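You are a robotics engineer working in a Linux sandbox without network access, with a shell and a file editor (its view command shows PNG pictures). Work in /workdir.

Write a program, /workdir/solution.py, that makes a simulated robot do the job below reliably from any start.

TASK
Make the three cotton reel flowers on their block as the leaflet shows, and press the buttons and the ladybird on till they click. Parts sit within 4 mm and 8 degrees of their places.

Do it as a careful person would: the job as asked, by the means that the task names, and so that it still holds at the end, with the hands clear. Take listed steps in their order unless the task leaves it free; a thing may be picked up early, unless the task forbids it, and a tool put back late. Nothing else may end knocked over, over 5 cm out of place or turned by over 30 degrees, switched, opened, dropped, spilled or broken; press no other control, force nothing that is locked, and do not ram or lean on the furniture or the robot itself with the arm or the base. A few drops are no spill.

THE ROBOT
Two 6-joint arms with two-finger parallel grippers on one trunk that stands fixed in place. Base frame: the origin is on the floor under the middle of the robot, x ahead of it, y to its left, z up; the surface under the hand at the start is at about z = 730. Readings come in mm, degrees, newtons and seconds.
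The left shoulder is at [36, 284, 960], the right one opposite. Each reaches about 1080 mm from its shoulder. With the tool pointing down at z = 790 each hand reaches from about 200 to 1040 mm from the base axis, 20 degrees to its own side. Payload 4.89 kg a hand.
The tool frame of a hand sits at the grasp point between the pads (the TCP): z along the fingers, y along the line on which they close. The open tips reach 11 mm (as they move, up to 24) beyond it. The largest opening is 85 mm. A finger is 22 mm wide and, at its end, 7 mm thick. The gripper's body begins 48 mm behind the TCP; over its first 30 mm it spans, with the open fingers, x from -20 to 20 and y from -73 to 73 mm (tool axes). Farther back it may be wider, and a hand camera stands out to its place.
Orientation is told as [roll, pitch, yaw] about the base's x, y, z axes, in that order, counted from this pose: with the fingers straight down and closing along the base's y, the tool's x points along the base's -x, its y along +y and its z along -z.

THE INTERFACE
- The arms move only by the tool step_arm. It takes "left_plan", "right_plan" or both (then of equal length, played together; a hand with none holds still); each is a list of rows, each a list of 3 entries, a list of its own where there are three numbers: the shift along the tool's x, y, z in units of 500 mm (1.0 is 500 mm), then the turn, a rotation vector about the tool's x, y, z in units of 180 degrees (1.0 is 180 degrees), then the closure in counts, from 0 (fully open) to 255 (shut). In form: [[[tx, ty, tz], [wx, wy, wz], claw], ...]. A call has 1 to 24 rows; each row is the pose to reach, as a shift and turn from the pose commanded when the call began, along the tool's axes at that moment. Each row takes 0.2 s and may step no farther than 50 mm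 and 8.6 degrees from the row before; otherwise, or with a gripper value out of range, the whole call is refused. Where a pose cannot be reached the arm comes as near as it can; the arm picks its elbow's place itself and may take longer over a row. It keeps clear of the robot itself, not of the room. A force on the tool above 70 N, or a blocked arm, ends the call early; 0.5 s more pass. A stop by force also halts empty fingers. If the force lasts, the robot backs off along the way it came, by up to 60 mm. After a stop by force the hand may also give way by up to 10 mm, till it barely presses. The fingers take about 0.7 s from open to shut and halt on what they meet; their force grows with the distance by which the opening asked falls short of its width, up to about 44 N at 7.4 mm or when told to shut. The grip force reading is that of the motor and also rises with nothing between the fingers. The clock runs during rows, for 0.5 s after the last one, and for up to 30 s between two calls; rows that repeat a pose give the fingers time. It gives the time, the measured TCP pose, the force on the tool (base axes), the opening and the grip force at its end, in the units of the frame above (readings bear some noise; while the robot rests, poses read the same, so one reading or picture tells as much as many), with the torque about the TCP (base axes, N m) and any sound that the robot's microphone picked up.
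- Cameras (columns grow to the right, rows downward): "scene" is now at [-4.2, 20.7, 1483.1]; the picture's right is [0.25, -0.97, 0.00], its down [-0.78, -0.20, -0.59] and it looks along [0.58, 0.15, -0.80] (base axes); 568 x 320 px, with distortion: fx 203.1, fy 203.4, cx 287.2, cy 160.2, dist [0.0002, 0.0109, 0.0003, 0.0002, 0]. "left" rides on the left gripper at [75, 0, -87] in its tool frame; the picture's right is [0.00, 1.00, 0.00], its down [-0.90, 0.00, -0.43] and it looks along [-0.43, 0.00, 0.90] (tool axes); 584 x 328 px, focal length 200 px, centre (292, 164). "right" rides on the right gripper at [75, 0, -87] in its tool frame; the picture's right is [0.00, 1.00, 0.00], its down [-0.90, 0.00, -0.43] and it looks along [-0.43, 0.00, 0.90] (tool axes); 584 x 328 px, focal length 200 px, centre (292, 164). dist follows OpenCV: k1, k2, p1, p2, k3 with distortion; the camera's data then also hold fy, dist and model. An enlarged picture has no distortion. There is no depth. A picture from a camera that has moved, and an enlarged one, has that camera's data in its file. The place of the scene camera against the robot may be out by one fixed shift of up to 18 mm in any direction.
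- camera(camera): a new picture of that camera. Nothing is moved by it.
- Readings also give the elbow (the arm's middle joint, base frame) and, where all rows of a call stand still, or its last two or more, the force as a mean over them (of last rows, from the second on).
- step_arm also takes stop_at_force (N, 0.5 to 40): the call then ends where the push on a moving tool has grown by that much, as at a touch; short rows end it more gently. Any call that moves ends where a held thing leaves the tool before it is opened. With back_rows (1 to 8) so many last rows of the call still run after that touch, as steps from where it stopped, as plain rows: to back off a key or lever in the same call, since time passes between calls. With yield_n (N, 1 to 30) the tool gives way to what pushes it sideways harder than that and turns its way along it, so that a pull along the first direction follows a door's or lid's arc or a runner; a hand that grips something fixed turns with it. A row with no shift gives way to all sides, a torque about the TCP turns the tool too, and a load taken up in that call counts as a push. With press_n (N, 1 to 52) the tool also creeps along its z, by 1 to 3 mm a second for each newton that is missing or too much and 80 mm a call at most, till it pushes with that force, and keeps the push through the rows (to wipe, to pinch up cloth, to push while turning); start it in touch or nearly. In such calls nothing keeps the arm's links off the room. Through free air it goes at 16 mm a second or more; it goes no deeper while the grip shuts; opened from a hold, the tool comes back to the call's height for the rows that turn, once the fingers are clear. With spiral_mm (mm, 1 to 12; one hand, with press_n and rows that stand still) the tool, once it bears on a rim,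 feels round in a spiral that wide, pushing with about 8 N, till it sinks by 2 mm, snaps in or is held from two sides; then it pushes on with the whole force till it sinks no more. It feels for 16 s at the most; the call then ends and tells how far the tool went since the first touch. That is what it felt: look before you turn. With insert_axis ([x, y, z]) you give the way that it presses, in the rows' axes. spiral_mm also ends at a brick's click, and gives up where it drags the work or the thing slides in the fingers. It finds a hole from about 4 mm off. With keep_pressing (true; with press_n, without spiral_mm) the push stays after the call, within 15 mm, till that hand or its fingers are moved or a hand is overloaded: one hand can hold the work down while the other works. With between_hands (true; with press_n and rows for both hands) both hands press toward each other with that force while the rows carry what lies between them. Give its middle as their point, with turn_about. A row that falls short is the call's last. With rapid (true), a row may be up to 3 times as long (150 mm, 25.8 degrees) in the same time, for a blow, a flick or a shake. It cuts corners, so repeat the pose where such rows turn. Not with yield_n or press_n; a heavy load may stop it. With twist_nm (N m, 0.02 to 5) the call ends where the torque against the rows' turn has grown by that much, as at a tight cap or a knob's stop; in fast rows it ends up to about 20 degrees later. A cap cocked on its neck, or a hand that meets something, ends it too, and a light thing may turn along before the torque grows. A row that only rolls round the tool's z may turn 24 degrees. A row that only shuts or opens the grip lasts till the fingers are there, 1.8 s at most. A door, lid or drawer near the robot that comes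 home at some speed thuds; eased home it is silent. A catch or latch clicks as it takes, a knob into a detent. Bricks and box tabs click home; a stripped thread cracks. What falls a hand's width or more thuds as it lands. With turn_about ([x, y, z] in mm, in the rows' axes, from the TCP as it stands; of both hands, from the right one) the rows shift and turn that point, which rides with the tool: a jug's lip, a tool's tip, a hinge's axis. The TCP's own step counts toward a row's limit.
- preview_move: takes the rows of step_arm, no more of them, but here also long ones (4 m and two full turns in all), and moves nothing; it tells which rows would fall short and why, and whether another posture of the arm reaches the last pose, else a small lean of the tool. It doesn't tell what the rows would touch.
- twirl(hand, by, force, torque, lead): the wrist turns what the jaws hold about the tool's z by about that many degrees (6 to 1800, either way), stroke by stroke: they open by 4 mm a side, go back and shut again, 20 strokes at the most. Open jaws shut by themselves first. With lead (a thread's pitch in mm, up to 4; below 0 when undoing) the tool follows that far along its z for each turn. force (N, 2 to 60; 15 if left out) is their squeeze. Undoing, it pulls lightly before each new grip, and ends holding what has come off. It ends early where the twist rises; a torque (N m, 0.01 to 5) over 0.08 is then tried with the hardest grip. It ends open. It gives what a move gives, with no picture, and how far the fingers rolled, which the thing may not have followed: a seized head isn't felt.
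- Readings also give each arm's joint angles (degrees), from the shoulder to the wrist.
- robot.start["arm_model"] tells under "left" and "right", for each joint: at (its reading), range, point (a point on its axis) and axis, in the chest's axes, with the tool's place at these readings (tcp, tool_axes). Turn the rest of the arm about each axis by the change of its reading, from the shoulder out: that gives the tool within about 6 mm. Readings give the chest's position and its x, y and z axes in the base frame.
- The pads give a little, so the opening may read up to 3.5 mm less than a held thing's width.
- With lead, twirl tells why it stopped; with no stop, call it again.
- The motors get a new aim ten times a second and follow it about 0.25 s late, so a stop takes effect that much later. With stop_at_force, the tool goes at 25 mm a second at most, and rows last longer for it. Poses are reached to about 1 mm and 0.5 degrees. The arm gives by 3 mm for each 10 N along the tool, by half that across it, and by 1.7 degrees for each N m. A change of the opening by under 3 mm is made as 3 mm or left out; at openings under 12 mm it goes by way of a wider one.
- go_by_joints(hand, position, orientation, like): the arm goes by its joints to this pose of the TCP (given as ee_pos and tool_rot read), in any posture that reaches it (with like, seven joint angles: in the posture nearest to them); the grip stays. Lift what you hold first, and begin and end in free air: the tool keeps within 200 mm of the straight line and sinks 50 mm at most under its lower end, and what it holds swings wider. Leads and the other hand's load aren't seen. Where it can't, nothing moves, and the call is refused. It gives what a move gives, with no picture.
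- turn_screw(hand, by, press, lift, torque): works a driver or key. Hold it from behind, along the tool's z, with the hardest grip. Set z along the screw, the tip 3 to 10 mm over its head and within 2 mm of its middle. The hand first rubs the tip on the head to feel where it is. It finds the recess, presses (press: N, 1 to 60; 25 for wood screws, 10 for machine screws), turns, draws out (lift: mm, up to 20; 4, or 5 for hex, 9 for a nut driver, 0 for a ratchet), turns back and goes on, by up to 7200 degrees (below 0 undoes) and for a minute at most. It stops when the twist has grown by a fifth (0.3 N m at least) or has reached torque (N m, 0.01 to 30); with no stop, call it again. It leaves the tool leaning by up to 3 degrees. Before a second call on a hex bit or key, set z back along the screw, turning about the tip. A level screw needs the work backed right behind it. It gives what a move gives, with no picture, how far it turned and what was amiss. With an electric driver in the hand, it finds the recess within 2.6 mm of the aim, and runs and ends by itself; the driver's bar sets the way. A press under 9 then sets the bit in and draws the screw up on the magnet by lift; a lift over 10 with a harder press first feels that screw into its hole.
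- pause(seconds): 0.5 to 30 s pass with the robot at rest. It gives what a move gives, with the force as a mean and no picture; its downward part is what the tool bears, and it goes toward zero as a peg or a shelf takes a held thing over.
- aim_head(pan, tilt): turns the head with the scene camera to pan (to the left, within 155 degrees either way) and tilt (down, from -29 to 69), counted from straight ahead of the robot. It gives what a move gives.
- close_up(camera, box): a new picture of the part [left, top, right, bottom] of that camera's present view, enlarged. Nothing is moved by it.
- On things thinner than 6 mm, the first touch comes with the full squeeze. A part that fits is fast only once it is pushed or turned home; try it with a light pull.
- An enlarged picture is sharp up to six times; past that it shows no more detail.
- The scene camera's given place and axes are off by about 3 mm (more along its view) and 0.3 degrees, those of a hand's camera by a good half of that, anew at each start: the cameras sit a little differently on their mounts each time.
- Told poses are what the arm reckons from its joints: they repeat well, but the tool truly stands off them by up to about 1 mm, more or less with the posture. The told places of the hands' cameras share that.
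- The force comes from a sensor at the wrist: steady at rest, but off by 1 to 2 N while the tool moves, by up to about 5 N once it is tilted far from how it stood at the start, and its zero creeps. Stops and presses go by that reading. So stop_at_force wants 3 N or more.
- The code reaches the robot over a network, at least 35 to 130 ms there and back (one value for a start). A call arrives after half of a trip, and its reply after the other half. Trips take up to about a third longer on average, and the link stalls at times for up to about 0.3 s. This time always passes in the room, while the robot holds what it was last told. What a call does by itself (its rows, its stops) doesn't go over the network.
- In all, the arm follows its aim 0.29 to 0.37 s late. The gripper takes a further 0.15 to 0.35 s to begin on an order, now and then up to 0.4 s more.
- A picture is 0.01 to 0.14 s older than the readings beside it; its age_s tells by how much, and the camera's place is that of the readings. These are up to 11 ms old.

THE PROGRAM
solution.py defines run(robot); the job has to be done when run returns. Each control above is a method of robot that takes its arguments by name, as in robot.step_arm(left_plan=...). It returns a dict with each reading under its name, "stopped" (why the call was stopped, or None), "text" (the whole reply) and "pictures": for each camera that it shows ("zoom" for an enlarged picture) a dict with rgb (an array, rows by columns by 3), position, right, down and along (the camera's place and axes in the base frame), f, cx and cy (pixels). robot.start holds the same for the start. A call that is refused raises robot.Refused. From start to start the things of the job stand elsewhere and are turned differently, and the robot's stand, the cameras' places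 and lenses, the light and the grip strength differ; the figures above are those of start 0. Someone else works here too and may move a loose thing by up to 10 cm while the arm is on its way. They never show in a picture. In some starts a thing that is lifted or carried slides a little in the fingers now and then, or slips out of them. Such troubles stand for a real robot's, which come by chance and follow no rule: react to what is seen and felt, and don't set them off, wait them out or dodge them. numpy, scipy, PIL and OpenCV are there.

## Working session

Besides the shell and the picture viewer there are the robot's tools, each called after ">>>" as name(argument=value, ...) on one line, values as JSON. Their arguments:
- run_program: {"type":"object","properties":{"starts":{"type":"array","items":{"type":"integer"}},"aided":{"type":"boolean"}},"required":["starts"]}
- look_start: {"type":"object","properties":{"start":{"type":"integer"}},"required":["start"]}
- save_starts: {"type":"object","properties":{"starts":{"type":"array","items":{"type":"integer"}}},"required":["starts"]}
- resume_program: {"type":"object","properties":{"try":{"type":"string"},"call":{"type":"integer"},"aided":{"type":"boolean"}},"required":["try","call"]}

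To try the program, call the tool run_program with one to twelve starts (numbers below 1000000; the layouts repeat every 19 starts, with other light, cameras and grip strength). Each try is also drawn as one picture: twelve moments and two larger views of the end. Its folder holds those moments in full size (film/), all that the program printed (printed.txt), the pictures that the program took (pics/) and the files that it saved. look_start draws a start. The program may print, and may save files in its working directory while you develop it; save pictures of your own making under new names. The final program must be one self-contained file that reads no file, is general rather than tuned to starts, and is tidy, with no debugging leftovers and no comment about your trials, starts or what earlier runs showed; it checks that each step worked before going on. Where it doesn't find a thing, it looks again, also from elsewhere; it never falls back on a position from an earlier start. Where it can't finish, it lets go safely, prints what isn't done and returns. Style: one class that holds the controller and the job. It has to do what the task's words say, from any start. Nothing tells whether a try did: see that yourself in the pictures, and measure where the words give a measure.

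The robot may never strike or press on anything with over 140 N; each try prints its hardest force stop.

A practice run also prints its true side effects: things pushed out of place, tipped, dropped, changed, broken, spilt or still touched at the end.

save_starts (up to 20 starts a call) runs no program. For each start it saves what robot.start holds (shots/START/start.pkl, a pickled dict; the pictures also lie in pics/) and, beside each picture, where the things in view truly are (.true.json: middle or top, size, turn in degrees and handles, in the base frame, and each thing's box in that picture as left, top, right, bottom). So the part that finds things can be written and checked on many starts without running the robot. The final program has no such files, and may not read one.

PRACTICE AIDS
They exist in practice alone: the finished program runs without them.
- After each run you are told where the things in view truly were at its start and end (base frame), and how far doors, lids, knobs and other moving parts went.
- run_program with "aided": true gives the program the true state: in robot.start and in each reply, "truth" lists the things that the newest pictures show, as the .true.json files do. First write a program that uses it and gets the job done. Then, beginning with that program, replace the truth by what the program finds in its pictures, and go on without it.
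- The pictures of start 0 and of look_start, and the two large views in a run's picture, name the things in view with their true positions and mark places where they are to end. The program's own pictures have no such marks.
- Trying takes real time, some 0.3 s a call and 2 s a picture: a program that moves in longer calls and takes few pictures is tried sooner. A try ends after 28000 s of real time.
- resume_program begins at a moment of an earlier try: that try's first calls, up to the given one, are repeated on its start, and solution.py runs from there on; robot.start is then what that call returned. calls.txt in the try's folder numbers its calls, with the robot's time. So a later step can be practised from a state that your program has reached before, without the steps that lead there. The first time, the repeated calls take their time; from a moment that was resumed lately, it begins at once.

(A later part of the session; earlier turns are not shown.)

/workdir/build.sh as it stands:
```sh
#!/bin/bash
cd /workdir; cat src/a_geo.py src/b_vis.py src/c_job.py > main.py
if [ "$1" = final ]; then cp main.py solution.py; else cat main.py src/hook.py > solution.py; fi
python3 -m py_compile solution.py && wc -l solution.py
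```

```bash
cd /workdir && sed -n 1,400p src/c_job.py
```

```text
# ---------------------------------------------------------------- the controller and the job

class FlowerMaker:
    """Works with one hand at a time while the other is parked. A step that goes wrong raises RuntimeError."""

    def __init__(self, robot):
        self.robot = robot
        self.state = robot.start
        self.shoulder = np.add(robot.start["arm_model"]["left"]["point"][0], robot.start["chest position"])
        self.cameras = {name: camera_of(picture) for name, picture in robot.start["pictures"].items()}
        self.mounts = {hand: np.eye(4) for hand in SIDES}
        self.scene_shift = np.zeros(3)
        self.casts = {}
        self.hand, self.opening = "left", WIDE
        self.held, self.clicked = None, False
        self.table = 730.0
        self.block = self.leaflet = None
        self.boards, self.rack, self.things = [], [], []
        self.parts = leaflet_steps()

    # ------------------------------------------------------------ reach and room

    def tcp(self):
        pose = shift(*self.state[self.hand + "_ee_pos"])
        pose[:3, :3] = Rotation.from_euler("xyz", self.state[self.hand + "_tool_rot"], degrees=True).as_matrix()
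        return pose @ DOWN

    def arm(self, hand, pose):
        """The arm's posture at a tool pose: wrist roll, stretch and points on its links; None if it has none."""
        mirror = np.array([1.0, SIDES[hand], 1.0])
        x, _, z, point = pose[:3].T * mirror
        wrist = point - 242 * z
        offset = wrist - self.shoulder
        if norm(offset[:2]) < 200:
            return None
        heading = np.arctan2(offset[1], offset[0]) + np.arcsin(134 / norm(offset[:2]))
        ahead = np.array([np.cos(heading), np.sin(heading), 0])
        across = np.array([-ahead[1], ahead[0], 0])
        link = unit(np.cross(z, across))
        knuckle = wrist - 100 * link
        out, up = (knuckle - self.shoulder) @ ahead, knuckle[2] - self.shoulder[2]
        stretch = np.hypot(out, up)
        if not 140 < stretch < 813 or abs(z @ across) > 0.9:
            return None
        rise = np.arctan2(up, out) + np.arccos((425 ** 2 + stretch ** 2 - 392 ** 2) / (850 * stretch))
        elbow = self.shoulder + 425 * (np.cos(rise) * ahead + np.sin(rise) * UP)
        links = np.vstack([np.linspace(elbow, knuckle + 134 * across, 5),
                           [knuckle + 67 * across, knuckle - 20 * link, wrist + 20 * link, wrist - 20 * z]])
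        roll = np.degrees(np.arctan2(np.cross(link, x) @ z, -link @ x)) * SIDES[hand]
        return Record(roll=roll, stretch=stretch, links=links * mirror)

    def obstacles(self, floor=0.0):
        """All that the arm keeps clear of, as prisms; a floor fills the room up to that height over the table."""
        table, leaflet = self.table, self.leaflet
        prisms = [prism(leaflet, table + floor, 5000),
                  prism(leaflet @ shift(x=345), 3000, 0, 100, 2000), prism(leaflet @ shift(y=800), 3000, 0, 2000, 100)]
        prisms += [prism(leaflet @ shift(x=96 + 5.6 * k), table + 22.1 * (k + 1), 0, 96 - 5.6 * k, 210) for k in range(12)]
        prisms += [prism(board, table + BOARD_HEIGHT, 0, 140, 100) for board in self.boards]
        prisms += self.rack + [thing.prism for thing in self.things]
        if self.block is not None:
            prisms.append(prism(self.block, self.block[2, 3], 0, 125, 44))
            for part in self.parts:
                if part.placed:
                    seat = self.block @ part.seat
                    prisms.append(prism(seat, seat[2, 3] + part.shape.height, part.shape.radius))
        return np.array(prisms)

    def clearance(self, hand, pose, opening, obstacles, load=None):
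        """The least gap between the obstacles and the arm at a tool pose; -inf if it can't get there."""
        arm = self.arm(hand, pose)
        if arm is None or abs(arm.roll) > 174:
            return -np.inf
        spheres = hand_spheres(opening) if load is None else np.vstack([hand_spheres(opening), load])
        points = np.vstack([carry(pose, spheres[:, :3]), arm.links])
        return (gaps(points, obstacles) - np.r_[spheres[:, 3], np.full(len(arm.links), 65)]).min()

    def load(self):
        """The held part as spheres in the tool's frame."""
        if self.held is None:
            return None
        shape = self.held.part.shape
        count = int(shape.height / shape.radius / 2) + 1
        centres = carry(inverse(self.held.grip), np.outer((np.arange(count) + 0.5) * shape.height / count, UP))
        return np.c_[centres, np.full(count, np.hypot(shape.radius, shape.height / count / 2))]

    def awkwardness(self, hand, pose):
        """A cost that grows toward the limits of the arm; inf too near them."""
        arm = self.arm(hand, pose)
        if arm is None or not 150 < arm.stretch < 803 or abs(arm.roll) > 168:
            return np.inf
        return (arm.roll / 120) ** 4 + max(220 - arm.stretch, arm.stretch - 760, 0) / 20

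    def strain(self, hand, pose, opening, obstacles, rise):
        """The cost of working at a pose that is reached from so high above; inf where there is no room."""
        if pose[2, 2] > -0.28:
            return np.inf
        room = self.clearance(hand, shift(z=9) @ pose, opening, obstacles)
        touch = self.clearance(hand, pose, opening, obstacles) if room > 0 else -np.inf
        if touch < -5:
            return np.inf
        posture = max(self.awkwardness(hand, pose), self.awkwardness(hand, shift(z=rise) @ pose))
        return (4 - 4 * touch) * (touch < 0.2) + 0.5 * max(10 - room, 0) + posture

    # ------------------------------------------------------------ moving

    def line(self, start, end, stride=45.0):
        """Poses from one to another in steps that a row may take, turning the way the wrist is free to."""
        (tilt, yaw), (last_tilt, last_yaw) = split(start @ DOWN), split(end @ DOWN)
        spin, tip = wrap(last_yaw - yaw), last_tilt - tilt
        first, last = self.arm(self.hand, start), self.arm(self.hand, end)
        if first and last:
            spin += 360 * round((last.roll - first.roll - spin) / 360)
        angle = np.hypot(spin, norm(tip)) + 0.5 * min(abs(spin), norm(tip))
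        count = int(max(norm(end[:3, 3] - start[:3, 3]) / stride, angle / 8)) + 1
        return [shift(*(start + t * (end - start))[:3, 3]) @ turn(*tilt + t * tip) @ turn(z=yaw + t * spin) @ DOWN
                for t in np.arange(1, count + 1) / count]

    def rows(self, base, poses):
        claw, rows, last = round(255 * (1 - self.opening / WIDE)), [], np.zeros(3)
        for pose in poses:
            step = inverse(base) @ pose
            short = rotvec(step)
            last = min((short, short - 360 * unit(short)), key=lambda vector: norm(vector - last))
            rows.append([list(step[:3, 3] / 500), list(last / 180), claw])
        return {self.hand + "_plan": rows}

    def follow(self, poses, **options):
        """Runs through poses; False if something stopped the arm."""
        base = self.tcp()
        for first in range(0, len(poses), 20):
            chunk = poses[first:first + 20]
            self.state = self.robot.step_arm(**self.rows(base, chunk), **options)
            sounds = self.state["text"].partition("heard:")[2].partition("\n")[0]
            self.clicked |= "snap" in sounds or "click" in sounds
            if self.held and self.state[self.hand + "_opening"] < self.held.width / 2:
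                self.held = None
                raise RuntimeError("it slipped out of the fingers")
            if self.state["stopped"]:
                return False
            base = chunk[-1]
        return True

    def move(self, goal, stride=45.0, **options):
        return self.follow(self.line(self.tcp(), goal, stride) + [goal], **options)

    def feel(self, goal, stride=4.0, force=5.0):
        """Moves slowly and stops at a touch; gives how far it stayed from the goal."""
        self.move(goal, stride, stop_at_force=force)
        return norm(goal[:3, 3] - self.tcp()[:3, 3])

    def line_up(self, goal):
        """Creeps onto a pose that is near."""
        self.move(goal, 5.0)
        for _ in range(4):
            error = goal[:3, 3] - self.tcp()[:3, 3]
            if norm(error[:2]) < 0.3:
                break
            self.follow([shift(*0.7 * error) @ self.tcp()] * 2)

    def set_opening(self, opening):
        self.opening = opening
        self.follow([self.tcp()] * 2)

    def crossing(self, start, goal, obstacles):
        """The corners of the lowest clear way up, across and down."""
        opening, load = self.held.width if self.held else self.opening, self.load()
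        for height in np.arange(min(start[2, 3], goal[2, 3]), 1250, 20):
            way = [shift(z=max(height - pose[2, 3], 0)) @ pose for pose in (start, goal)]
            if all(self.clearance(self.hand, pose, opening, obstacles, load) > 12 for pose in way[:1] + self.line(*way, 20)):
                return way + [goal]
        return None

    def route(self, goal):
        """The poses of a clear way to a goal that the robot says it can take, or None."""
        start, obstacles = self.tcp(), self.obstacles(floor=55)
        detour = tool((470, 200 * SIDES[self.hand], 1090), 0)
        for stops in ([start, goal], [start, detour, goal]):
            legs = [self.crossing(a, b, obstacles) for a, b in zip(stops, stops[1:])]
            if all(legs):
                corners = [start] + sum(legs, [])
                poses = [pose for a, b in zip(corners, corners[1:]) if not np.allclose(a, b) for pose in self.line(a, b) + [b]]
                if self.allowed(poses + [goal]):
                    return poses + [goal]
        return None

    def allowed(self, poses):
        try:
            reply = self.robot.preview_move(**self.rows(self.tcp(), poses[::-max(len(poses) // 24 + 1, 2)][::-1]))
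        except self.robot.Refused:
            return False
        return "fall short" not in reply["text"]

    def travel(self, goal):
        """Goes to a pose round all obstacles; False if there is no way."""
        poses = self.route(goal)
        if poses is None:
            return False
        if not self.follow(poses) or norm(self.tcp()[:3, 3] - goal[:3, 3]) > 5:
            raise RuntimeError("the arm was held up on its way")
        return True

    def park(self):
        """Takes the working hand up and back, out of the other's way and of the head camera's view."""
        goal = tool((300, 290 * SIDES[self.hand], 1400), 0)
        if norm(self.tcp()[:3, 3] - goal[:3, 3]) < 10 or self.leaflet is not None and self.travel(goal):
            return
        x, y, z = self.tcp()[:3, 3]
        if z < 980:
            self.feel(shift(z=980 - z) @ self.tcp(), 5.0, 15.0)
        self.move(tool((min(x, 500), np.clip(y, -350, 350), 1150), 0))
        self.move(goal)

    def use(self, hand):
        if hand != self.hand:
            self.park()
            self.hand, self.opening = hand, WIDE

    # ------------------------------------------------------------ looking

    def view(self, point=None, half=None, camera=None):
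        """A view from the working hand: the whole one, or one enlarged to so many mm round a point."""
        camera = camera or self.hand
        lens = self.cameras[camera]
        if camera in SIDES:
            lens.pose = self.tcp() @ MOUNT @ self.mounts[camera]
        if point is None:
            view = make_view(self.robot.camera(camera=camera)["pictures"][camera])
        else:
            size = self.robot.start["pictures"][camera]["rgb"].shape[1::-1]
            reach = np.array([1.78, 1]) * half * lens.focal / max(depth_of(lens, point), 50)
            centre = np.clip(project(lens, point), 0, size)
            box = np.clip([centre - reach, centre + reach], 0, size).ravel().tolist()
            view = make_view(self.robot.close_up(camera=camera, box=box)["pictures"]["zoom"])
        if camera in SIDES:
            view.pose[:3, 3] = self.tcp()[:3, 3] - view.pose[:3, :3] @ inverse(MOUNT)[:3, 3]
            view.pose = view.pose @ self.mounts[camera]
        else:
            view.pose[:3, 3] += self.scene_shift
        view.tint -= self.casts.get(camera, 0)
        return view

    def balance(self, camera, views):
        cast = colour_cast(views)
        self.casts[camera] = self.casts.get(camera, 0) + cast
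        for view in views:
            view.tint -= cast

    def viewpoints(self, point, spots, liking):
        """Sets of clear tool poses that have a point at these spots, or as much farther off as is needed."""
        obstacles, load = self.obstacles(), self.load()
        screens = obstacles[(norm(obstacles[:, :2] - point[:2]) > 20) | (obstacles[:, 7] < point[2])]
        opening = self.held.width if self.held else WIDE
        leans = [(0, upright(self.tcp() @ DOWN) @ DOWN @ turn(y=lean)) for lean in (0, 25, -20)]
        options = []
        for number, (_, first) in enumerate(leans if liking is None else [(0, liking)] + leans[:1]):
            for spin, scale in itertools.product(range(-150, 181, 30), (1, 1.25, 1.55, 1.9, 2.3, 2.8)):
                aim = shift(*point) @ turn(z=spin) @ shift(*-first[:3, 3]) @ first
                poses = [aim @ shift(*-CAMERA_PLACE - (spot - CAMERA_PLACE) * scale) for spot in spots]
                if all(self.clearance(self.hand, pose, opening, obstacles, load) > 14 for pose in poses):
                    sights = [np.linspace(point, carry(pose, CAMERA_PLACE), 25)[4:] for pose in poses]
                    hidden = sum(gaps(sight, screens).min() < 6 for sight in sights)
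                    cost = 3 * scale + abs(spin) / 100 + 2 * bool(number) + 2 * hidden
                    options.append((cost + max(self.awkwardness(self.hand, pose) for pose in poses), poses))
        return [poses for _, poses in ranked(options)]

    def visit(self, point, spots, liking=None):
        """Takes the hand to places from which its camera sees a point, and yields at each."""
        seen = 0
        for poses in self.viewpoints(point, spots, liking)[:8]:
            for pose in sorted(poses, key=lambda p: norm(p[:3, 3] - self.tcp()[:3, 3])):
                if not self.travel(pose):
                    break
                seen += 1
                yield
            if seen >= len(spots):
                return

    def look(self, point, half, spots=AROUND):
        """Views of a point from several places, with whichever empty hand can get there."""
        for hand in sorted(SIDES, key=lambda name: (130 - point[1]) * SIDES[name] - 300 * (name == self.hand)):
            self.use(hand)
            self.opening = WIDE
            views = [self.view(point, half) for _ in self.visit(point, spots)]
            if len(views) >= 2:
                return views
        raise RuntimeError("no hand can look at it")

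    def take_stock(self, view):
        """Notes the loose things that a view shows; gives the mask of where they may be."""
        free = np.zeros(view.light.shape, np.uint8)
        top = carry(self.leaflet, [(x, y, 10) for x in (-350, 240) for y in (-520, 650)])
        outside = np.ones_like(free)
        blank(outside, view, top)
        free[outside == 0] = 1
        blank(free, view, carry(self.leaflet, LEAFLET * (1, 1.02, 1) - (4, 0, 0)))
        for part in self.parts:
            if part.placed:
                radius = part.shape.radius + 9
                blank(free, view, carry(self.block @ part.seat, lathe([(radius, -4), (radius, part.shape.height + 4)])))
        found = [clump for colour in HUES for clump in clumps(view, colour, self.table + 14, free, 4.0)]
        self.things = [size_up(clump, self.table) for clump in found
                       if clump.vivid > 0.19 and clump.area > 120 and (clump.colour != "green" or max(clump.box[1]) > 50)]
        return free

    def survey(self):
        """Looks over the table with the head camera; gives the leaves of the block that it shows."""
        self.park()
        tiles = [self.view(np.array([540, y, self.table]), 240, "scene") for y in (560, 280, 0, -260)]
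        if "scene" not in self.casts:
            self.balance("scene", tiles)
        view = mosaic(tiles, self.table)
        self.leaflet = find_leaflet(view, self.table)
        self.boards = find_boards(view, self.leaflet)
        free = self.take_stock(view)
        feet = [thing.foot for thing in self.things if thing.foot is not None]
        if len(feet) >= 3:
            self.rack = [prism(shift(*foot - self.leaflet[:3, 3]) @ self.leaflet, self.table + RACK_HEIGHT, 4, 15, 32) for foot in feet]
        leaves = [leaf for leaf in clumps(view, "green", self.table + BLOCK_HEIGHT, free) if 45 < leaf.area < 220 and max(leaf.box[1]) < 35]
        block, count = match_leaves(leaves)
        if count > 5.5 and (self.block is None or norm(carry(block, LEAVES) - carry(self.block, LEAVES)).max() > 25):
            self.block = block
        return leaves

    def find_block(self, views):
        """Measures the block by its leaves, wherever it has gone; False if they don't show."""
        leaves = [whole_leaves(view, self.table + BLOCK_HEIGHT) for view in views]
        block, every = self.block, sum(leaves, [])
        if block is None or len(pair_leaves(every, block, 5)) < 0.7 * len(every):
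            block, count = max(map(match_leaves, leaves), key=lambda match: match[1], default=(None, 0))
            if count < 5.5:
                return False
        pairs = pair_leaves(every, block, 5)
        if len(pairs) < 3:
            return False
        fit = least_squares(lambda by: np.r_[leaf_misses(pairs, block @ shift(*by[:2]) @ turn(z=by[2])), 0.05 * by],
                            np.zeros(3), loss="soft_l1", f_scale=0.3).x
        self.block = block @ shift(*fit[:2]) @ turn(z=fit[2])
        return True

    def calibrate(self):
        """Finds how the working hand's camera sits on its mount from views of the block; False if they disagree."""
        centre, side, views = self.block[:3, 3], SIDES[self.hand], []
        for yaw, lean in ((0, -25), (0, 0), (-60 * side, 25), (-100 * side, 0), (100 * side, 0), (120 * side, 25)):
            for pose in (tool(centre, yaw * share, lean) @ shift(z=-far) for far in (110, 170) for share in (1, 0.6)):
                clear = self.clearance(self.hand, pose, WIDE, self.obstacles()) > 14
                if clear and self.awkwardness(self.hand, pose) < 3 and self.travel(pose):
                    views.append(self.view(centre, 120))
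                    break
        if len(views) < 3:
            return False
        self.balance(self.hand, views)
        leaves = [whole_leaves(view, centre[2]) for view in views]
        block, count = max(map(match_leaves, leaves), key=lambda match: match[1])
        pairs = pair_leaves(sum(leaves, []), block, 12) if count > 5 else []
        if len(pairs) < 15:
            return False
        told = [view.pose for view in views]

        def misfit(x):
            for view, pose in zip(views, told):
                view.pose = pose @ shift(*x[:3]) @ turn(*x[3:6])
            return np.r_[leaf_misses(pairs, block @ shift(*x[6:9]) @ turn(z=x[9])), 0.1 * x[:3], x[3:6], 0.3 * x[8]]

        x = least_squares(misfit, np.zeros(10), loss="soft_l1", f_scale=0.3).x
        if np.percentile(abs(misfit(x)), 85) > 0.6:
            return False
        self.mounts[self.hand] = self.mounts[self.hand] @ shift(*x[:3]) @ turn(*x[3:6])
        self.block = block @ shift(*x[6:9]) @ turn(z=x[9])
        self.table = self.block[2, 3] - BLOCK_HEIGHT
        return True

    def align_scene(self, leaves):
        """Finds the shift of the head camera that lays its view of the leaves on the measured block."""
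        block, count = match_leaves(leaves)
        if count < 5.5:
            return
        pairs, view = pair_leaves(leaves, block, 5), leaves[0].view
        told = view.pose

        def misfit(by):
            view.pose = shift(*by) @ told
            return np.r_[leaf_misses(pairs, self.block), 0.05 * by]

        by = least_squares(misfit, np.zeros(3), loss="soft_l1").x
        if norm(self.scene_shift + by) < 30:
            self.scene_shift += by

    def sweep(self):
        """Yields wide views of the whole table from the hand cameras."""
        for y, x in itertools.product((0, -260, -420, 260, 480), (-200, -20)):
            point = carry(self.leaflet, (x, y, 0))
            self.use("left" if point[1] > 130 else "right")
            self.opening = WIDE
            for _ in self.visit(point + 130 * UP, AROUND[:1] * (0.3, 0, 1)):
                yield self.view()

    def prepare(self):
        """Finds the block and tunes all three cameras on it."""
        self.use("right")
```

```bash
cd /workdir && sed -n 400,800p src/c_job.py
```

```text
        self.use("right")
        for attempt in range(3):
            self.survey()
            if self.block is None and not any(self.find_block([view]) for view in self.sweep()):
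                continue
            if self.calibrate() and (self.use("left" if self.hand == "right" else "right") or self.calibrate()):
                self.align_scene(self.survey())
                self.survey()
                return
        raise RuntimeError("the block was not found")

    # ------------------------------------------------------------ finding a part

    def sightings(self, shape):
        """Yields the things that may be a part: from memory, from a new survey, then from the hand cameras."""
        def likeliest(count, limit):
            options = ranked((unlikeness(thing, shape), thing) for thing in self.things)
            return [thing for cost, thing in options[:count] if cost < limit]

        yield from likeliest(1, 1.4)
        self.survey()
        yield from likeliest(3, 1.4)
        doubtful, tried = likeliest(3, np.inf), []
        for view in self.sweep():
            known = self.things
            self.take_stock(view)
            fresh, self.things = likeliest(2, 1.8), known
            for thing in fresh:
                if all(norm(thing.middle - other) > 25 for other in tried):
                    tried.append(thing.middle)
                    yield thing
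        yield from doubtful

    def examine(self, shape, near):
        """The pose of a loose part of this shape near a point, or None."""
        for _ in range(2):
            if shape.kind == "stem":
                views = self.look(near, 100)
                pose, quality = trace_stem(shape, views, near, self.table)
            else:
                views = self.look(near, shape.radius + 26)
                pose, quality = search(shape, views, near)
            if pose is None:
                return None
            offset, near = middle_of(shape, pose) - near, middle_of(shape, pose)
            if not -5 < near[2] - self.table < 130 or norm(offset) > 130:
                return None
            if norm(offset) < (35 if shape.kind == "stem" else 20):
                break
        if quality < 0.25:
            return None
        if shape.kind != "stem" and norm(split(pose)[0]) < (9 if shape.radius < 15 else 4):
            level = shift(*near) @ turn(z=split(pose)[1]) @ shift(z=-shape.height / 2)
            pose = refine(shape, level, views, 1.2, (20, 20, 20, 0.01, 0.01, 60))[0]
        return pose

    def locate(self, part):
        for thing in self.sightings(part.shape):
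            pose = self.examine(part.shape, thing.middle)
            if pose is not None:
                middle = middle_of(part.shape, pose)
                self.things = [other for other in self.things
                               if other.colour != thing.colour or norm((other.middle - middle)[:2]) > 28 and other is not thing]
                return pose
        raise RuntimeError("it was not found")

    # ------------------------------------------------------------ choosing a grip

    def pickings(self, hand, shape, pose, holds):
        """The ways to grip a part where it lies, best first: each with its cost, the part's pose and the grip."""
        obstacles, options, senses = self.obstacles(), [], [pose]
        if shape.kind == "reel":  # either end may go on top
            senses = [p for p in (pose, pose @ shift(z=shape.height) @ turn(y=180)) if p[2, 2] > -0.5]
        for sense in senses:
            level = np.degrees(np.arctan2(sense[2, 1], sense[2, 0]))
            for spin, choice in itertools.product(level + np.arange(0, 360, 15), holds):
                grip = turn(z=spin) @ choice.pose
                slant = abs((sense @ grip)[2, 1])
                if slant < 0.6:
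                    cost = choice.cost + 5 * slant + self.strain(hand, sense @ grip, choice.width + 14, obstacles, shape.standoff)
                    if shape.kind == "ladybird":  # a finger that meets its head at an angle twists it
                        cost += np.interp(abs(grip[1, 1]), (0.55, 0.75, 0.95, 0.98), (0, 10, 10, 3))
                    options.append((cost, Record(pose=sense, grip=grip, width=choice.width)))
        return ranked(options)

    def placings(self, hand, part, grip, width):
        """The poses on its seat that a part can be given with this grip, best first."""
        obstacles, seat = self.obstacles(), self.block @ part.seat
        poses = [seat @ turn(z=spin) for spin in np.arange(0, 359, part.shape.period or 15)]
        return ranked((self.strain(hand, pose @ grip, width + 12, obstacles, part.entry + 30), pose) for pose in poses)

    def direct_ways(self, hand, part, pose):
        """The grips with which a hand can take a part from a pose straight to its seat, best first."""
        options = []
        for cost, way in self.pickings(hand, part.shape, pose, part.shape.holds)[:40]:
            options += [(cost + more, way) for more, _ in self.placings(hand, part, way.grip, way.width)[:1]]
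            if len(options) >= 8:
                break
        return ranked(options)

    def free_spots(self):
        """Flat places on the table and the boards, those with room round them and near the block first."""
        spots = [carry(self.leaflet, (x, y, 0)) for x in range(-280, -50, 30) for y in range(-130, 131, 26)]
        spots += [carry(board, (x, y, BOARD_HEIGHT)) for board in self.boards for x in range(-100, 101, 25) for y in (-55, 0, 55)]
        tall = [obstacle for obstacle in self.obstacles() if obstacle[7] > self.table + BOARD_HEIGHT + 1]
        options = [(norm(spot - self.block[:3, 3]) - 4 * min(room, 90), spot)
                   for spot, room in zip(spots, gaps(np.array(spots), tall)) if room > 45]
        return [spot for _, spot in ranked(options)]

    def restings(self, hand, shape, way, spots, tilt):
        """The poses in which a part in this grip can be let go at these spots, tipped by so much, best first."""
        axis, obstacles = way.grip[:3, 1] * tilt, self.obstacles()
        rest = max((turn(*axis), turn(*-axis)), key=lambda pose: -(pose @ way.grip)[2, 2])
        rest = shift(z=-min(carry(rest, piece.points)[:, 2].min() for piece in shape.solids)) @ rest
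        goals = [shift(*spot) @ turn(z=yaw) @ rest @ shift(z=-shape.height / 2 * (tilt > 80)) for spot in spots for yaw in range(0, 360, 45)]
        options = ranked((self.strain(hand, goal @ way.grip, way.width + 12, obstacles, 40), goal) for goal in goals)
        return [goal for cost, goal in options if cost < 8]

    def staging_ways(self, hand, part, pose):
        """Yields grips, each with the poses at which the hand can then set a part down so that it lies better."""
        shape = part.shape
        spots = [spot for spot in self.free_spots()[:24:2] if any(self.direct_ways(h, part, shift(*spot)) for h in SIDES)][:4]
        ways = self.pickings(hand, shape, pose, shape.holds + shape.turning)
        for tilt in range(0, min(int(norm(split(pose)[0])), 80) + 1, 10):
            for _, way in ways[:30]:
                goals = self.restings(hand, shape, way, spots, tilt)
                if goals:
                    yield way, goals

    # ------------------------------------------------------------ handling

    def grip(self, part, way):
        """Closes the fingers on a part where it lies; gives the way back out, or None if the hand can't get there."""
        shape, pose = part.shape, way.pose
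        back = shift(*(shape.standoff + part.entry * part.placed) * (pose[:3, 2] if pose[2, 2] > 0.7 else UP))
        self.opening = min(way.width + 14, WIDE)
        if self.route(pose @ way.grip) is None or not self.travel(back @ pose @ way.grip):
            return None
        view = self.view(middle_of(shape, pose), max(shape.radius, shape.height / 2) + 12)
        seen, share = refine(shape, pose, [view], 2.0, (0.3, 0.3, 0.2, 0.1, 0.1, 1))
        if share < 0.25:
            raise RuntimeError("it has been moved")
        if self.feel(seen @ way.grip) > 4:
            raise RuntimeError("the fingers met something on their way down")
        self.set_opening(0)
        if abs(self.state[self.hand + "_opening"] - way.width) > 4:
            raise RuntimeError("the fingers did not close on it")
        self.held = Record(part=part, grip=inverse(seen) @ self.tcp(), width=way.width, origin=seen)
        self.clicked = False
        return back

    def pick(self, part, way):
        """Grips a part and lifts it; False if the hand can't get there."""
        back = self.grip(part, way)
        if back is not None and self.feel(back @ self.tcp(), 5.0, 15.0) > 5:
            raise RuntimeError("it is stuck")
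        return back is not None

    def let_go(self, rise):
        width, self.held = self.held.width, None
        self.set_opening(min(width + 12, WIDE))
        self.feel(shift(z=rise) @ self.tcp(), 5.0, 10.0)

    def set_down(self, goals):
        """Lowers the held part toward the first of these poses in reach till it touches down, and lets go."""
        rise, grip = self.held.part.shape.standoff, self.held.grip
        for goal in goals[:8]:
            if self.route(goal @ grip) and self.travel(shift(z=rise) @ goal @ grip):
                self.line_up(shift(z=0.5 * rise) @ goal @ grip)
                break
        self.feel(shift(z=self.table - 10 - (self.tcp() @ inverse(grip))[2, 3]) @ self.tcp(), 3.0)
        self.let_go(rise)

    def check_grip(self):
        """Measures how the part lies in the fingers."""
        shape, tcp = self.held.part.shape, self.tcp()
        pose = tcp @ inverse(self.held.grip)
        across, pinch = self.held.grip[:3, 1], carry(self.held.grip, (0, 0, 15))[2]
        pivot = pose @ turn(z=np.degrees(np.arctan2(-across[0], across[1]))) @ shift(z=np.clip(pinch, 0, shape.height))
        view = self.view(middle_of(shape, pose), max(shape.radius, shape.height / 4) + 14)
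        seen, share = refine(shape, pose, [view], 3.0, (0.5, 1, 0.3, 0.5, 1, 10 if shape.period else 0.01), pivot)
        self.held.grip = inverse(seen) @ tcp

    def inspect(self, part, views):
        """The pose of a part on its seat, as these views show it, and how well it suits them."""
        seat, shape = self.block @ part.seat, part.shape
        spins = (0, -shape.period / 3, shape.period / 3) if shape.kind == "flower" else (0,)
        spread = (4, 4, 2, 2, 2, 20 if shape.period else 0.01)
        return max((refine(shape, seat @ turn(z=spin), views, 6.0, spread) for spin in spins), key=lambda fit: fit[1])

    def find_mouth(self, part):
        """Measures where the held part starts to engage: the top of its pin or peg, or the rim of its hole."""
        for _ in range(3):
            options = self.placings(self.hand, part, self.held.grip, self.held.width)
            if not options:
                raise RuntimeError("this grip leaves no room at its seat")
            mouth = carry(self.block @ part.seat, part.entry * UP)
            wide, near = [], []
            for _ in self.visit(mouth, PAST, options[0][1] @ self.held.grip):
                wide.append(self.view(self.block[:3, 3], 135))
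                near += [self.view(mouth - 25 * UP, 50)] if part.guide else []
            found = self.find_block(wide)
            seat = self.block @ part.seat
            if norm(carry(seat, part.entry * UP) - mouth) > 8:
                continue
            if part.guide:
                guide, share = self.inspect(part.guide, near)
                if share > 0.3:
                    return carry(guide, carry(inverse(part.guide.seat) @ part.seat, part.entry * UP))
            elif found:
                return carry(seat, part.entry * UP)
            if not found:
                self.survey()
        if part.guide:
            part.guide.done = False
        raise RuntimeError("its seat was not found")

    def lower(self, part, seat, mouth):
        """Threads the held part on at the mouth and takes it down to its seat; False if it missed."""
        grip, aside = self.held.grip, shift(*(mouth - seat[:3, 3])[:2])
        engaged = min(0.6 * part.entry, 12)
        self.line_up(aside @ shift(z=part.entry + 3) @ seat @ grip)
        if self.feel(aside @ shift(z=part.entry - engaged) @ seat @ grip, 1.5, 4.0) > engaged - 2.2:
            self.move(aside @ shift(z=part.entry + 5) @ seat @ grip, 3.0)
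            return False
        self.feel(shift(z=max(part.entry - engaged - 20, 0.4 * (part.entry - engaged))) @ seat @ grip, 3.0)
        for force in (5, 10, 16):
            if self.feel(shift(z=-2) @ seat @ grip, 4.0, force) < 4.5 or part.loose:
                break
        return True

    def insert(self, part):
        ring = [1.3 * np.array([np.cos(a), np.sin(a), 0]) for a in np.radians([0, 180, 60, 240, 120, 300])]
        for offsets in ([0 * UP], [0 * UP] + ring[:2], [0 * UP] + ring):
            mouth = self.find_mouth(part)
            for _, seat in self.placings(self.hand, part, self.held.grip, self.held.width)[:6]:
                above = shift(*mouth - seat[:3, 3] + 18 * UP) @ seat @ self.held.grip
                if self.route(seat @ self.held.grip) and self.travel(above):
                    break
            else:
                raise RuntimeError("there is no way to its seat")
            self.check_grip()
            facing_tool = upright(self.tcp() @ DOWN)[:3, :3]
            if any(self.lower(part, seat, mouth + facing_tool @ offset) for offset in offsets):
                return
        raise RuntimeError("it did not go on")

    def press_home(self, part):
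        """Pushes harder and harder on a button or the ladybird till it has clicked."""
        for force in (10, 18, 28, 38, 50):
            if part.loose and not self.clicked:
                self.follow([self.tcp()] * 6, press_n=force)
        part.loose &= not self.clicked

    def tamp(self, part, pose):
        """Presses a part home with the tips of the shut fingers."""
        top, obstacles = carry(pose, (0, 0, part.shape.height + fingertip(0))), self.obstacles()
        self.opening, self.clicked = 0, False
        poses = [tool(top, yaw) for yaw in range(0, 360, 30)]
        for _, goal in ranked((self.strain(self.hand, shift(z=8) @ p, 0, obstacles, 30), p) for p in poses)[:4]:
            if self.travel(shift(z=25) @ goal):
                self.feel(shift(z=-4) @ goal, 2.0)
                self.press_home(part)
                self.feel(shift(z=30) @ goal, 5.0, 10.0)
                return

    # ------------------------------------------------------------ the job

    def fit(self, part):
        """One try at taking a part from where it lies to its seat, or else to a better place to take it from."""
        pose = self.locate(part)
        hands = sorted(SIDES, key=lambda hand: hand != self.hand)
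        direct = [(cost + 2 * (hand != self.hand), (hand, way)) for hand in hands for cost, way in self.direct_ways(hand, part, pose)[:4]]
        for _, (hand, way) in ranked(direct):
            self.use(hand)
            if self.pick(part, way):
                self.insert(part)
                part.placed = True
                self.press_home(part)
                self.let_go(part.entry + 25)
                return
        for hand in hands:
            for way, goals in itertools.islice(self.staging_ways(hand, part, pose), 4):
                self.use(hand)
                if self.pick(part, way):
                    self.set_down(goals)
                    self.survey()
                    return
        raise RuntimeError("no hand can take it")

    def measure(self, part):
        """Where a part is on its seat and where it should be, or None if it isn't there. A button turns with its flower."""
        seat, shape = self.block @ part.seat, part.shape
        point = carry(seat, (0, 0, max(shape.height - 30, shape.height / 2)))
        for spots in (PAST, AROUND):
            views = self.look(point, 50, spots)
            pose, share = self.inspect(part, views)
            if share > 0.3:
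                marker = part.guide if shape.kind == "button" else part
                yaw = split(pose if marker is part else self.inspect(marker, views)[0])[1]
                twist = wrap(yaw - split(seat)[1], marker.shape.period) if marker.shape.period else 0
                return pose, shift(*seat[:3, 3]) @ turn(z=split(pose)[1] - twist)
            self.find_block(self.look(self.block[:3, 3], 135, PAST))
        return None

    def trim(self, part, pose, goal):
        """Takes hold of a part on its seat and sets it straight."""
        if part.shape.kind == "button":
            pose = upright(pose)
        part.placed = False
        ways = self.pickings(self.hand, part.shape, pose, part.shape.holds)
        part.placed = True
        for _, way in ways[:4]:
            if self.grip(part, way) is not None:
                level = shift(z=pose[2, 3] - goal[2, 3]) @ goal @ self.held.grip
                self.line_up(level)
                self.feel(shift(z=-2) @ goal @ self.held.grip, 2.0, 8.0)
                self.press_home(part)
                self.let_go(part.entry + 25)
                return

    def check(self, part):
        """Looks at a fitted part, and either passes it, corrects it or takes it for lost."""
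        found = self.measure(part)
        if found is None:
            for other in self.parts[self.parts.index(part):]:
                if np.allclose(other.seat[:2, 3], part.seat[:2, 3]):
                    other.placed = other.done = False
                    other.loose = other.shape.kind in ("button", "ladybird")
            raise RuntimeError("it is not on its seat")
        pose, goal = found
        ends = [(0, 0, 0), (0, 0, part.shape.height)]
        offset, angle = norm(carry(pose, ends) - carry(goal, ends)).max(), norm(rotvec(inverse(goal) @ pose))
        fixed = part.shape.kind == "ladybird" and not part.loose
        if not fixed and (offset > 2.4 or angle > 5.5):
            self.trim(part, pose, goal)
        elif part.loose:
            self.tamp(part, pose)
        else:
            part.done = offset < 4 and angle < 8

    def recover(self):
        """Puts down what the hand holds, gets clear and looks at the table anew."""
        if self.held and self.held.part.placed:
            self.let_go(self.held.part.entry + 25)
        elif self.held:
            shape, spots = self.held.part.shape, self.free_spots()[:3]
            self.set_down([self.held.origin] + self.restings(self.hand, shape, self.held, spots, 0))
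        else:
            self.set_opening(min(self.state[self.hand + "_opening"] + 12, WIDE))
            self.feel(shift(z=40) @ self.tcp(), 5.0, 10.0)
        self.survey()

    def attempt(self, name, step, *arguments):
        """Runs a step; False, after saying why, if it went wrong."""
        try:
            step(*arguments)
        except (RuntimeError, self.robot.Refused) as trouble:
            print(f"{name}: {trouble}")
            return False
        return True

    def work_through(self):
        """Fits and checks the parts in their order, going back to any that has come off; False if one won't go."""
        while not all(part.done for part in self.parts):
            part = next(part for part in self.parts if not part.done)
            part.tries += 1
            if part.tries > 12:
                return False
            if not self.attempt(part.name, self.check if part.placed else self.fit, part):
                if not any(self.attempt("getting clear", self.recover) for _ in range(3)):
                    return False
        return True

    def build(self):
        if self.attempt("getting ready", self.prepare) and self.work_through():
            for part in self.parts[-len(FLOWERS):]:  # a last look at each finished flower
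                part.done = False
            self.work_through()
        if self.held:
            self.attempt("letting go", self.set_down, [])
        self.attempt("parking", self.park)
        undone = [part.name for part in self.parts if not part.done]
        print("Not done: " + ", ".join(undone) if undone else "All three flowers and the ladybird are in place.")


def run(robot):
    FlowerMaker(robot).build()
```

```bash
cd /workdir && cat src/hook.py dv.py
```

```text
# ======== dev hook
import pickle, time, traceback, functools, sys
np.set_printoptions(suppress=True, precision=1, linewidth=250)
LOG = open('log.txt', 'w'); META = []; DEPTH = [0]; TRUTH = {}; NCALL = [0]; STACK=[]; CARRIED = set()
def log(*a): print('  ' * DEPTH[0] + ' '.join(map(str, a)), file=LOG, flush=True)
def fmt(x):
    if isinstance(x, np.ndarray) and x.shape == (4, 4):
        q = x @ DOWN if x[2, 2] < -0.2 else x
        t, y = split(q); return '<%s %s t%.1f y%.1f>' % ('T' if q is not x else 'P', x[:3, 3], norm(t), y)
    if isinstance(x, Record):
        return getattr(x, 'name', None) or getattr(x, 'kind', None) or ('view' if hasattr(x, 'light') else fmt(x.pose @ x.grip) if hasattr(x, 'grip') else 'rec')
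    if isinstance(x, tuple): return '(' + ' '.join(map(fmt, x)) + ')'
    if isinstance(x, list): return '[%d]' % len(x)
    if isinstance(x, (float, np.floating)): return '%.2f' % x
    return str(x)
class Spy:
    def __init__(s, r): s.r = r; s.start = r.start; s.Refused = r.Refused
    def __getattr__(s, n):
        f = getattr(s.r, n)
        def g(**k):
            NCALL[0] += 1
            try: o = f(**k)
            except s.r.Refused as e: log('REFUSED', n, e); raise
            if n == 'preview_move' and 'fall short' in o['text']: log('PREVIEW', o['text'][:200])
            if n == 'step_arm':
                h = list(k)[0][:-5]; extra = [l for l in o['text'].split('\n') if l.startswith('heard') or 'reach' in l]
                if o['stopped'] or extra or 'press_n' in k: log('#%d' % NCALL[0], {a: b for a, b in k.items() if 'plan' not in a}, o[h + '_ee_pos'], 'F', o[h + '_contact_force'], 'op', o[h + '_opening'], (o['stopped'] or '')[:60], extra)
            if n in ('camera', 'close_up'):
                s.last = (list(o['pictures'].values())[0], o.get('truth', []))
                for t in o.get('truth', []):
                    key = t['name']; c = np.array(t['centre'], float)
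                    if 'button' in key: continue
                    if key in TRUTH and norm(TRUTH[key] - c) > 6 and not (M[0].held and M[0].held.part.shape.kind in key) and key not in CARRIED: log('!! MOVED', key, TRUTH[key], c, t['tilt'])
                    TRUTH[key] = c
                    if M[0].held and M[0].held.part.shape.kind in key and (M[0].held.part.name.split()[0] in key): CARRIED.add(key)
                    else: CARRIED.discard(key)
                h = M[0].held
                if h:
                    P = M[0].tcp() @ inverse(h.grip); m = carry(P, (0, -1.4 * (h.part.shape.kind == 'ladybird'), h.part.shape.height / 2)); t = near_truth(h.part.shape, m)
                    if t and (norm(m - t['centre']) > 1.6 or abs(t['tilt'] - norm(split(P)[0])) > 2.5): log('!! SLID', h.part.name, 'tool frame', (t['centre'] - m) @ M[0].tcp()[:3, :3], 'tilt', t['tilt'], '%.0f' % norm(split(P)[0]), 'pic', len(META))
            return o
        return g
M = [None]
def traced(owner, name, quiet=False):
    f = getattr(owner, name) if owner else globals()[name]
    def g(*a, **k):
        b = a[1:] if owner else a
        if not quiet: log('>', name, *map(fmt, b), '#%d' % NCALL[0], M[0].hand); DEPTH[0] += 1
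        STACK.append(name)
        try: o = f(*a, **k)
        finally:
            STACK.pop()
            if not quiet: DEPTH[0] -= 1
        if quiet: log('-', name, *map(fmt, b[:3]), '=', fmt(o))
        elif o is not None: log('  =', fmt(o))
        return o
    if owner: setattr(owner, name, g)
    else: globals()[name] = g
def near_truth(shape, p):
    T = [t for t in M[0].robot.last[1] if shape.kind in t['name'] and (shape.colour in t['name'] or shape.kind == 'ladybird')]
    if not T: return None
    return min(T, key=lambda t: norm(np.array(t['centre']) - p))
def versus(shape, pose):
    if pose is None: return ''
    m = carry(pose, (0, -1.4 * (shape.kind == 'ladybird'), shape.height / 2)); t = near_truth(shape, m)
    if not t: return ''
    return 'err %s tilt %.1f/%d yaw %.1f' % (m - t['centre'], norm(split(pose)[0]), t['tilt'], wrap(split(pose)[1] - t['yaw'], shape.period) if shape.period else 0)
_view = FlowerMaker.view
def view(self, point=None, half=None, camera=None):
    v = _view(self, point, half, camera); pic, truth = self.robot.last
    v.n = len(META)
    META.append(dict(n=v.n, call=NCALL[0], stack=list(STACK), cam=camera or self.hand, png=cv2.imencode('.png', pic['rgb'])[1], pic={k: x for k, x in pic.items() if k != 'rgb'}, pose=v.pose.copy(), cast=self.casts.get(camera or self.hand, 0), truth=truth, tcp=self.tcp(), point=point,
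                     held=self.held and (self.held.part.name, self.held.grip.copy()), block=self.block, opening=self.state[self.hand + '_opening']))
    return v
FlowerMaker.view = view
_refine = refine
def refine(shape, pose, views, *a, **k):
    o = _refine(shape, pose, views, *a, **k)
    if STACK[-1] not in ('search',):
        d = inverse(pose) @ o[0]
        log('~ refine', shape.kind, [v.n for v in views], 'by', middle_of(shape, o[0]) - middle_of(shape, pose), rotvec(d), 'share %.2f' % o[1], versus(shape, o[0]))
    return o
for n in 'prepare survey calibrate fit locate examine pick insert find_mouth lower press_home let_go set_down recover check_grip inspect measure trim check tamp'.split():
    if hasattr(FlowerMaker, n): traced(FlowerMaker, n)
for n in 'find_block feel align_scene'.split(): traced(FlowerMaker, n, True)
for n in 'search trace_stem'.split(): traced(None, n, True)
_travel = FlowerMaker.travel
def travel(self, goal):
    o = _travel(self, goal)
    if not o: log('NO ROUTE', fmt(goal))
    return o
FlowerMaker.travel = travel
_survey = FlowerMaker.survey
def survey(self):
    o = _survey(self)
    log('  block', fmt(self.block), 'leaflet', fmt(self.leaflet), 'shift', self.scene_shift, 'table %.1f' % self.table)
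    log('  things', ' '.join('%s%s%d' % (t.colour[:2], t.middle.round().astype(int)[:2], t.length if t.colour == 'green' else t.area) for t in self.things))
    return o
FlowerMaker.survey = survey
def run(robot):
    M[0] = FlowerMaker(Spy(robot)); t0 = time.time()
    try: M[0].build()
    except Exception: log(traceback.format_exc()); print(traceback.format_exc()[-400:])
    finally:
        pickle.dump(META, open('meta.pkl', 'wb')); log('END calls', NCALL[0], 'pics', len(META), 'clock', M[0].state['clock'], 'real %.0f' % (time.time() - t0))
import pickle,glob,sys,time
exec(open('/workdir/main.py').read())
np.set_printoptions(suppress=True,precision=2,linewidth=200)
_C={}
def meta(run):
    if run not in _C: _C.clear(); _C[run]=pickle.load(open(glob.glob(f'/workdir/runs/{run}*/meta.pkl')[0],'rb'))
    return _C[run]
def V(run,n):
    m=meta(run)[n]; rgb=cv2.imdecode(m['png'],1); v=make_view(dict(m['pic'],rgb=rgb)); v.pose=m['pose']; v.tint-=m['cast']; v.rgb=rgb; v.m=m; return v
def bright(im): return cv2.convertScaleAbs(im,alpha=min(2.5,120/max(np.median(im),1)))
def plain(v,w=420):
    im=np.zeros((328,584,3),np.uint8); a=v.rgb[:328,:584,::-1]; im[:a.shape[0],:a.shape[1]]=a
    im=cv2.resize(im,(w,w*328//584),interpolation=cv2.INTER_AREA); cv2.putText(im,str(v.m['n']),(3,14),0,.5,(0,255,255)); return im
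def overlay(shape,pose,view,half=None,size=300,reach=.6):
    e=find_edges(shape,pose,view,reach); P=middle_of(shape,pose); c=project(view,P)
    r=(half or max(shape.radius,shape.height/2)*1.5)*view.focal/depth_of(view,P); k=size/2/r
    im=bright(cv2.warpAffine(view.rgb[...,::-1].copy(),np.array([[k,0,size/2-k*c[0]],[0,k,size/2-k*c[1]]]),(size,size),flags=cv2.INTER_CUBIC))
    if e:
        for p,w,m in zip(project(view,carry(pose,e.points)),e.weight,edge_misses([e],pose)):
            cv2.circle(im,tuple(np.round(((p-c)*k+size/2)*16).astype(int)),16,(0,255,0) if w>.5 and abs(m)<.45 else (255,0,0) if w<=.5 else (0,0,255),-1,shift=4)
    return im
def sheet(ims,cols,name='/workdir/pics/m.png'):
    ims=list(ims)
    while len(ims)%cols: ims.append(ims[0]*0)
    cv2.imwrite(name,np.vstack([np.hstack(ims[i:i+cols]) for i in range(0,len(ims),cols)]))
PARTS={p.name:p for p in leaflet_steps()}
def truth_pose(v,key,shape,near=None):
    T=[t for t in v.m['truth'] if key in t['name']]; t=min(T,key=lambda t:norm(np.array(t['centre'])-(v.m['point'] if near is None else near)))
    return shift(*t['centre'])@turn(z=t['yaw'])@shift(z=-shape.height/2),t
if __name__=='__main__':
    ns=[int(x) for x in sys.argv[2:]]; sheet([plain(V(sys.argv[1],n)) for n in ns],min(3,len(ns)))
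```

```bash
cd /workdir && ./build.sh
```

```text
1525 solution.py
```

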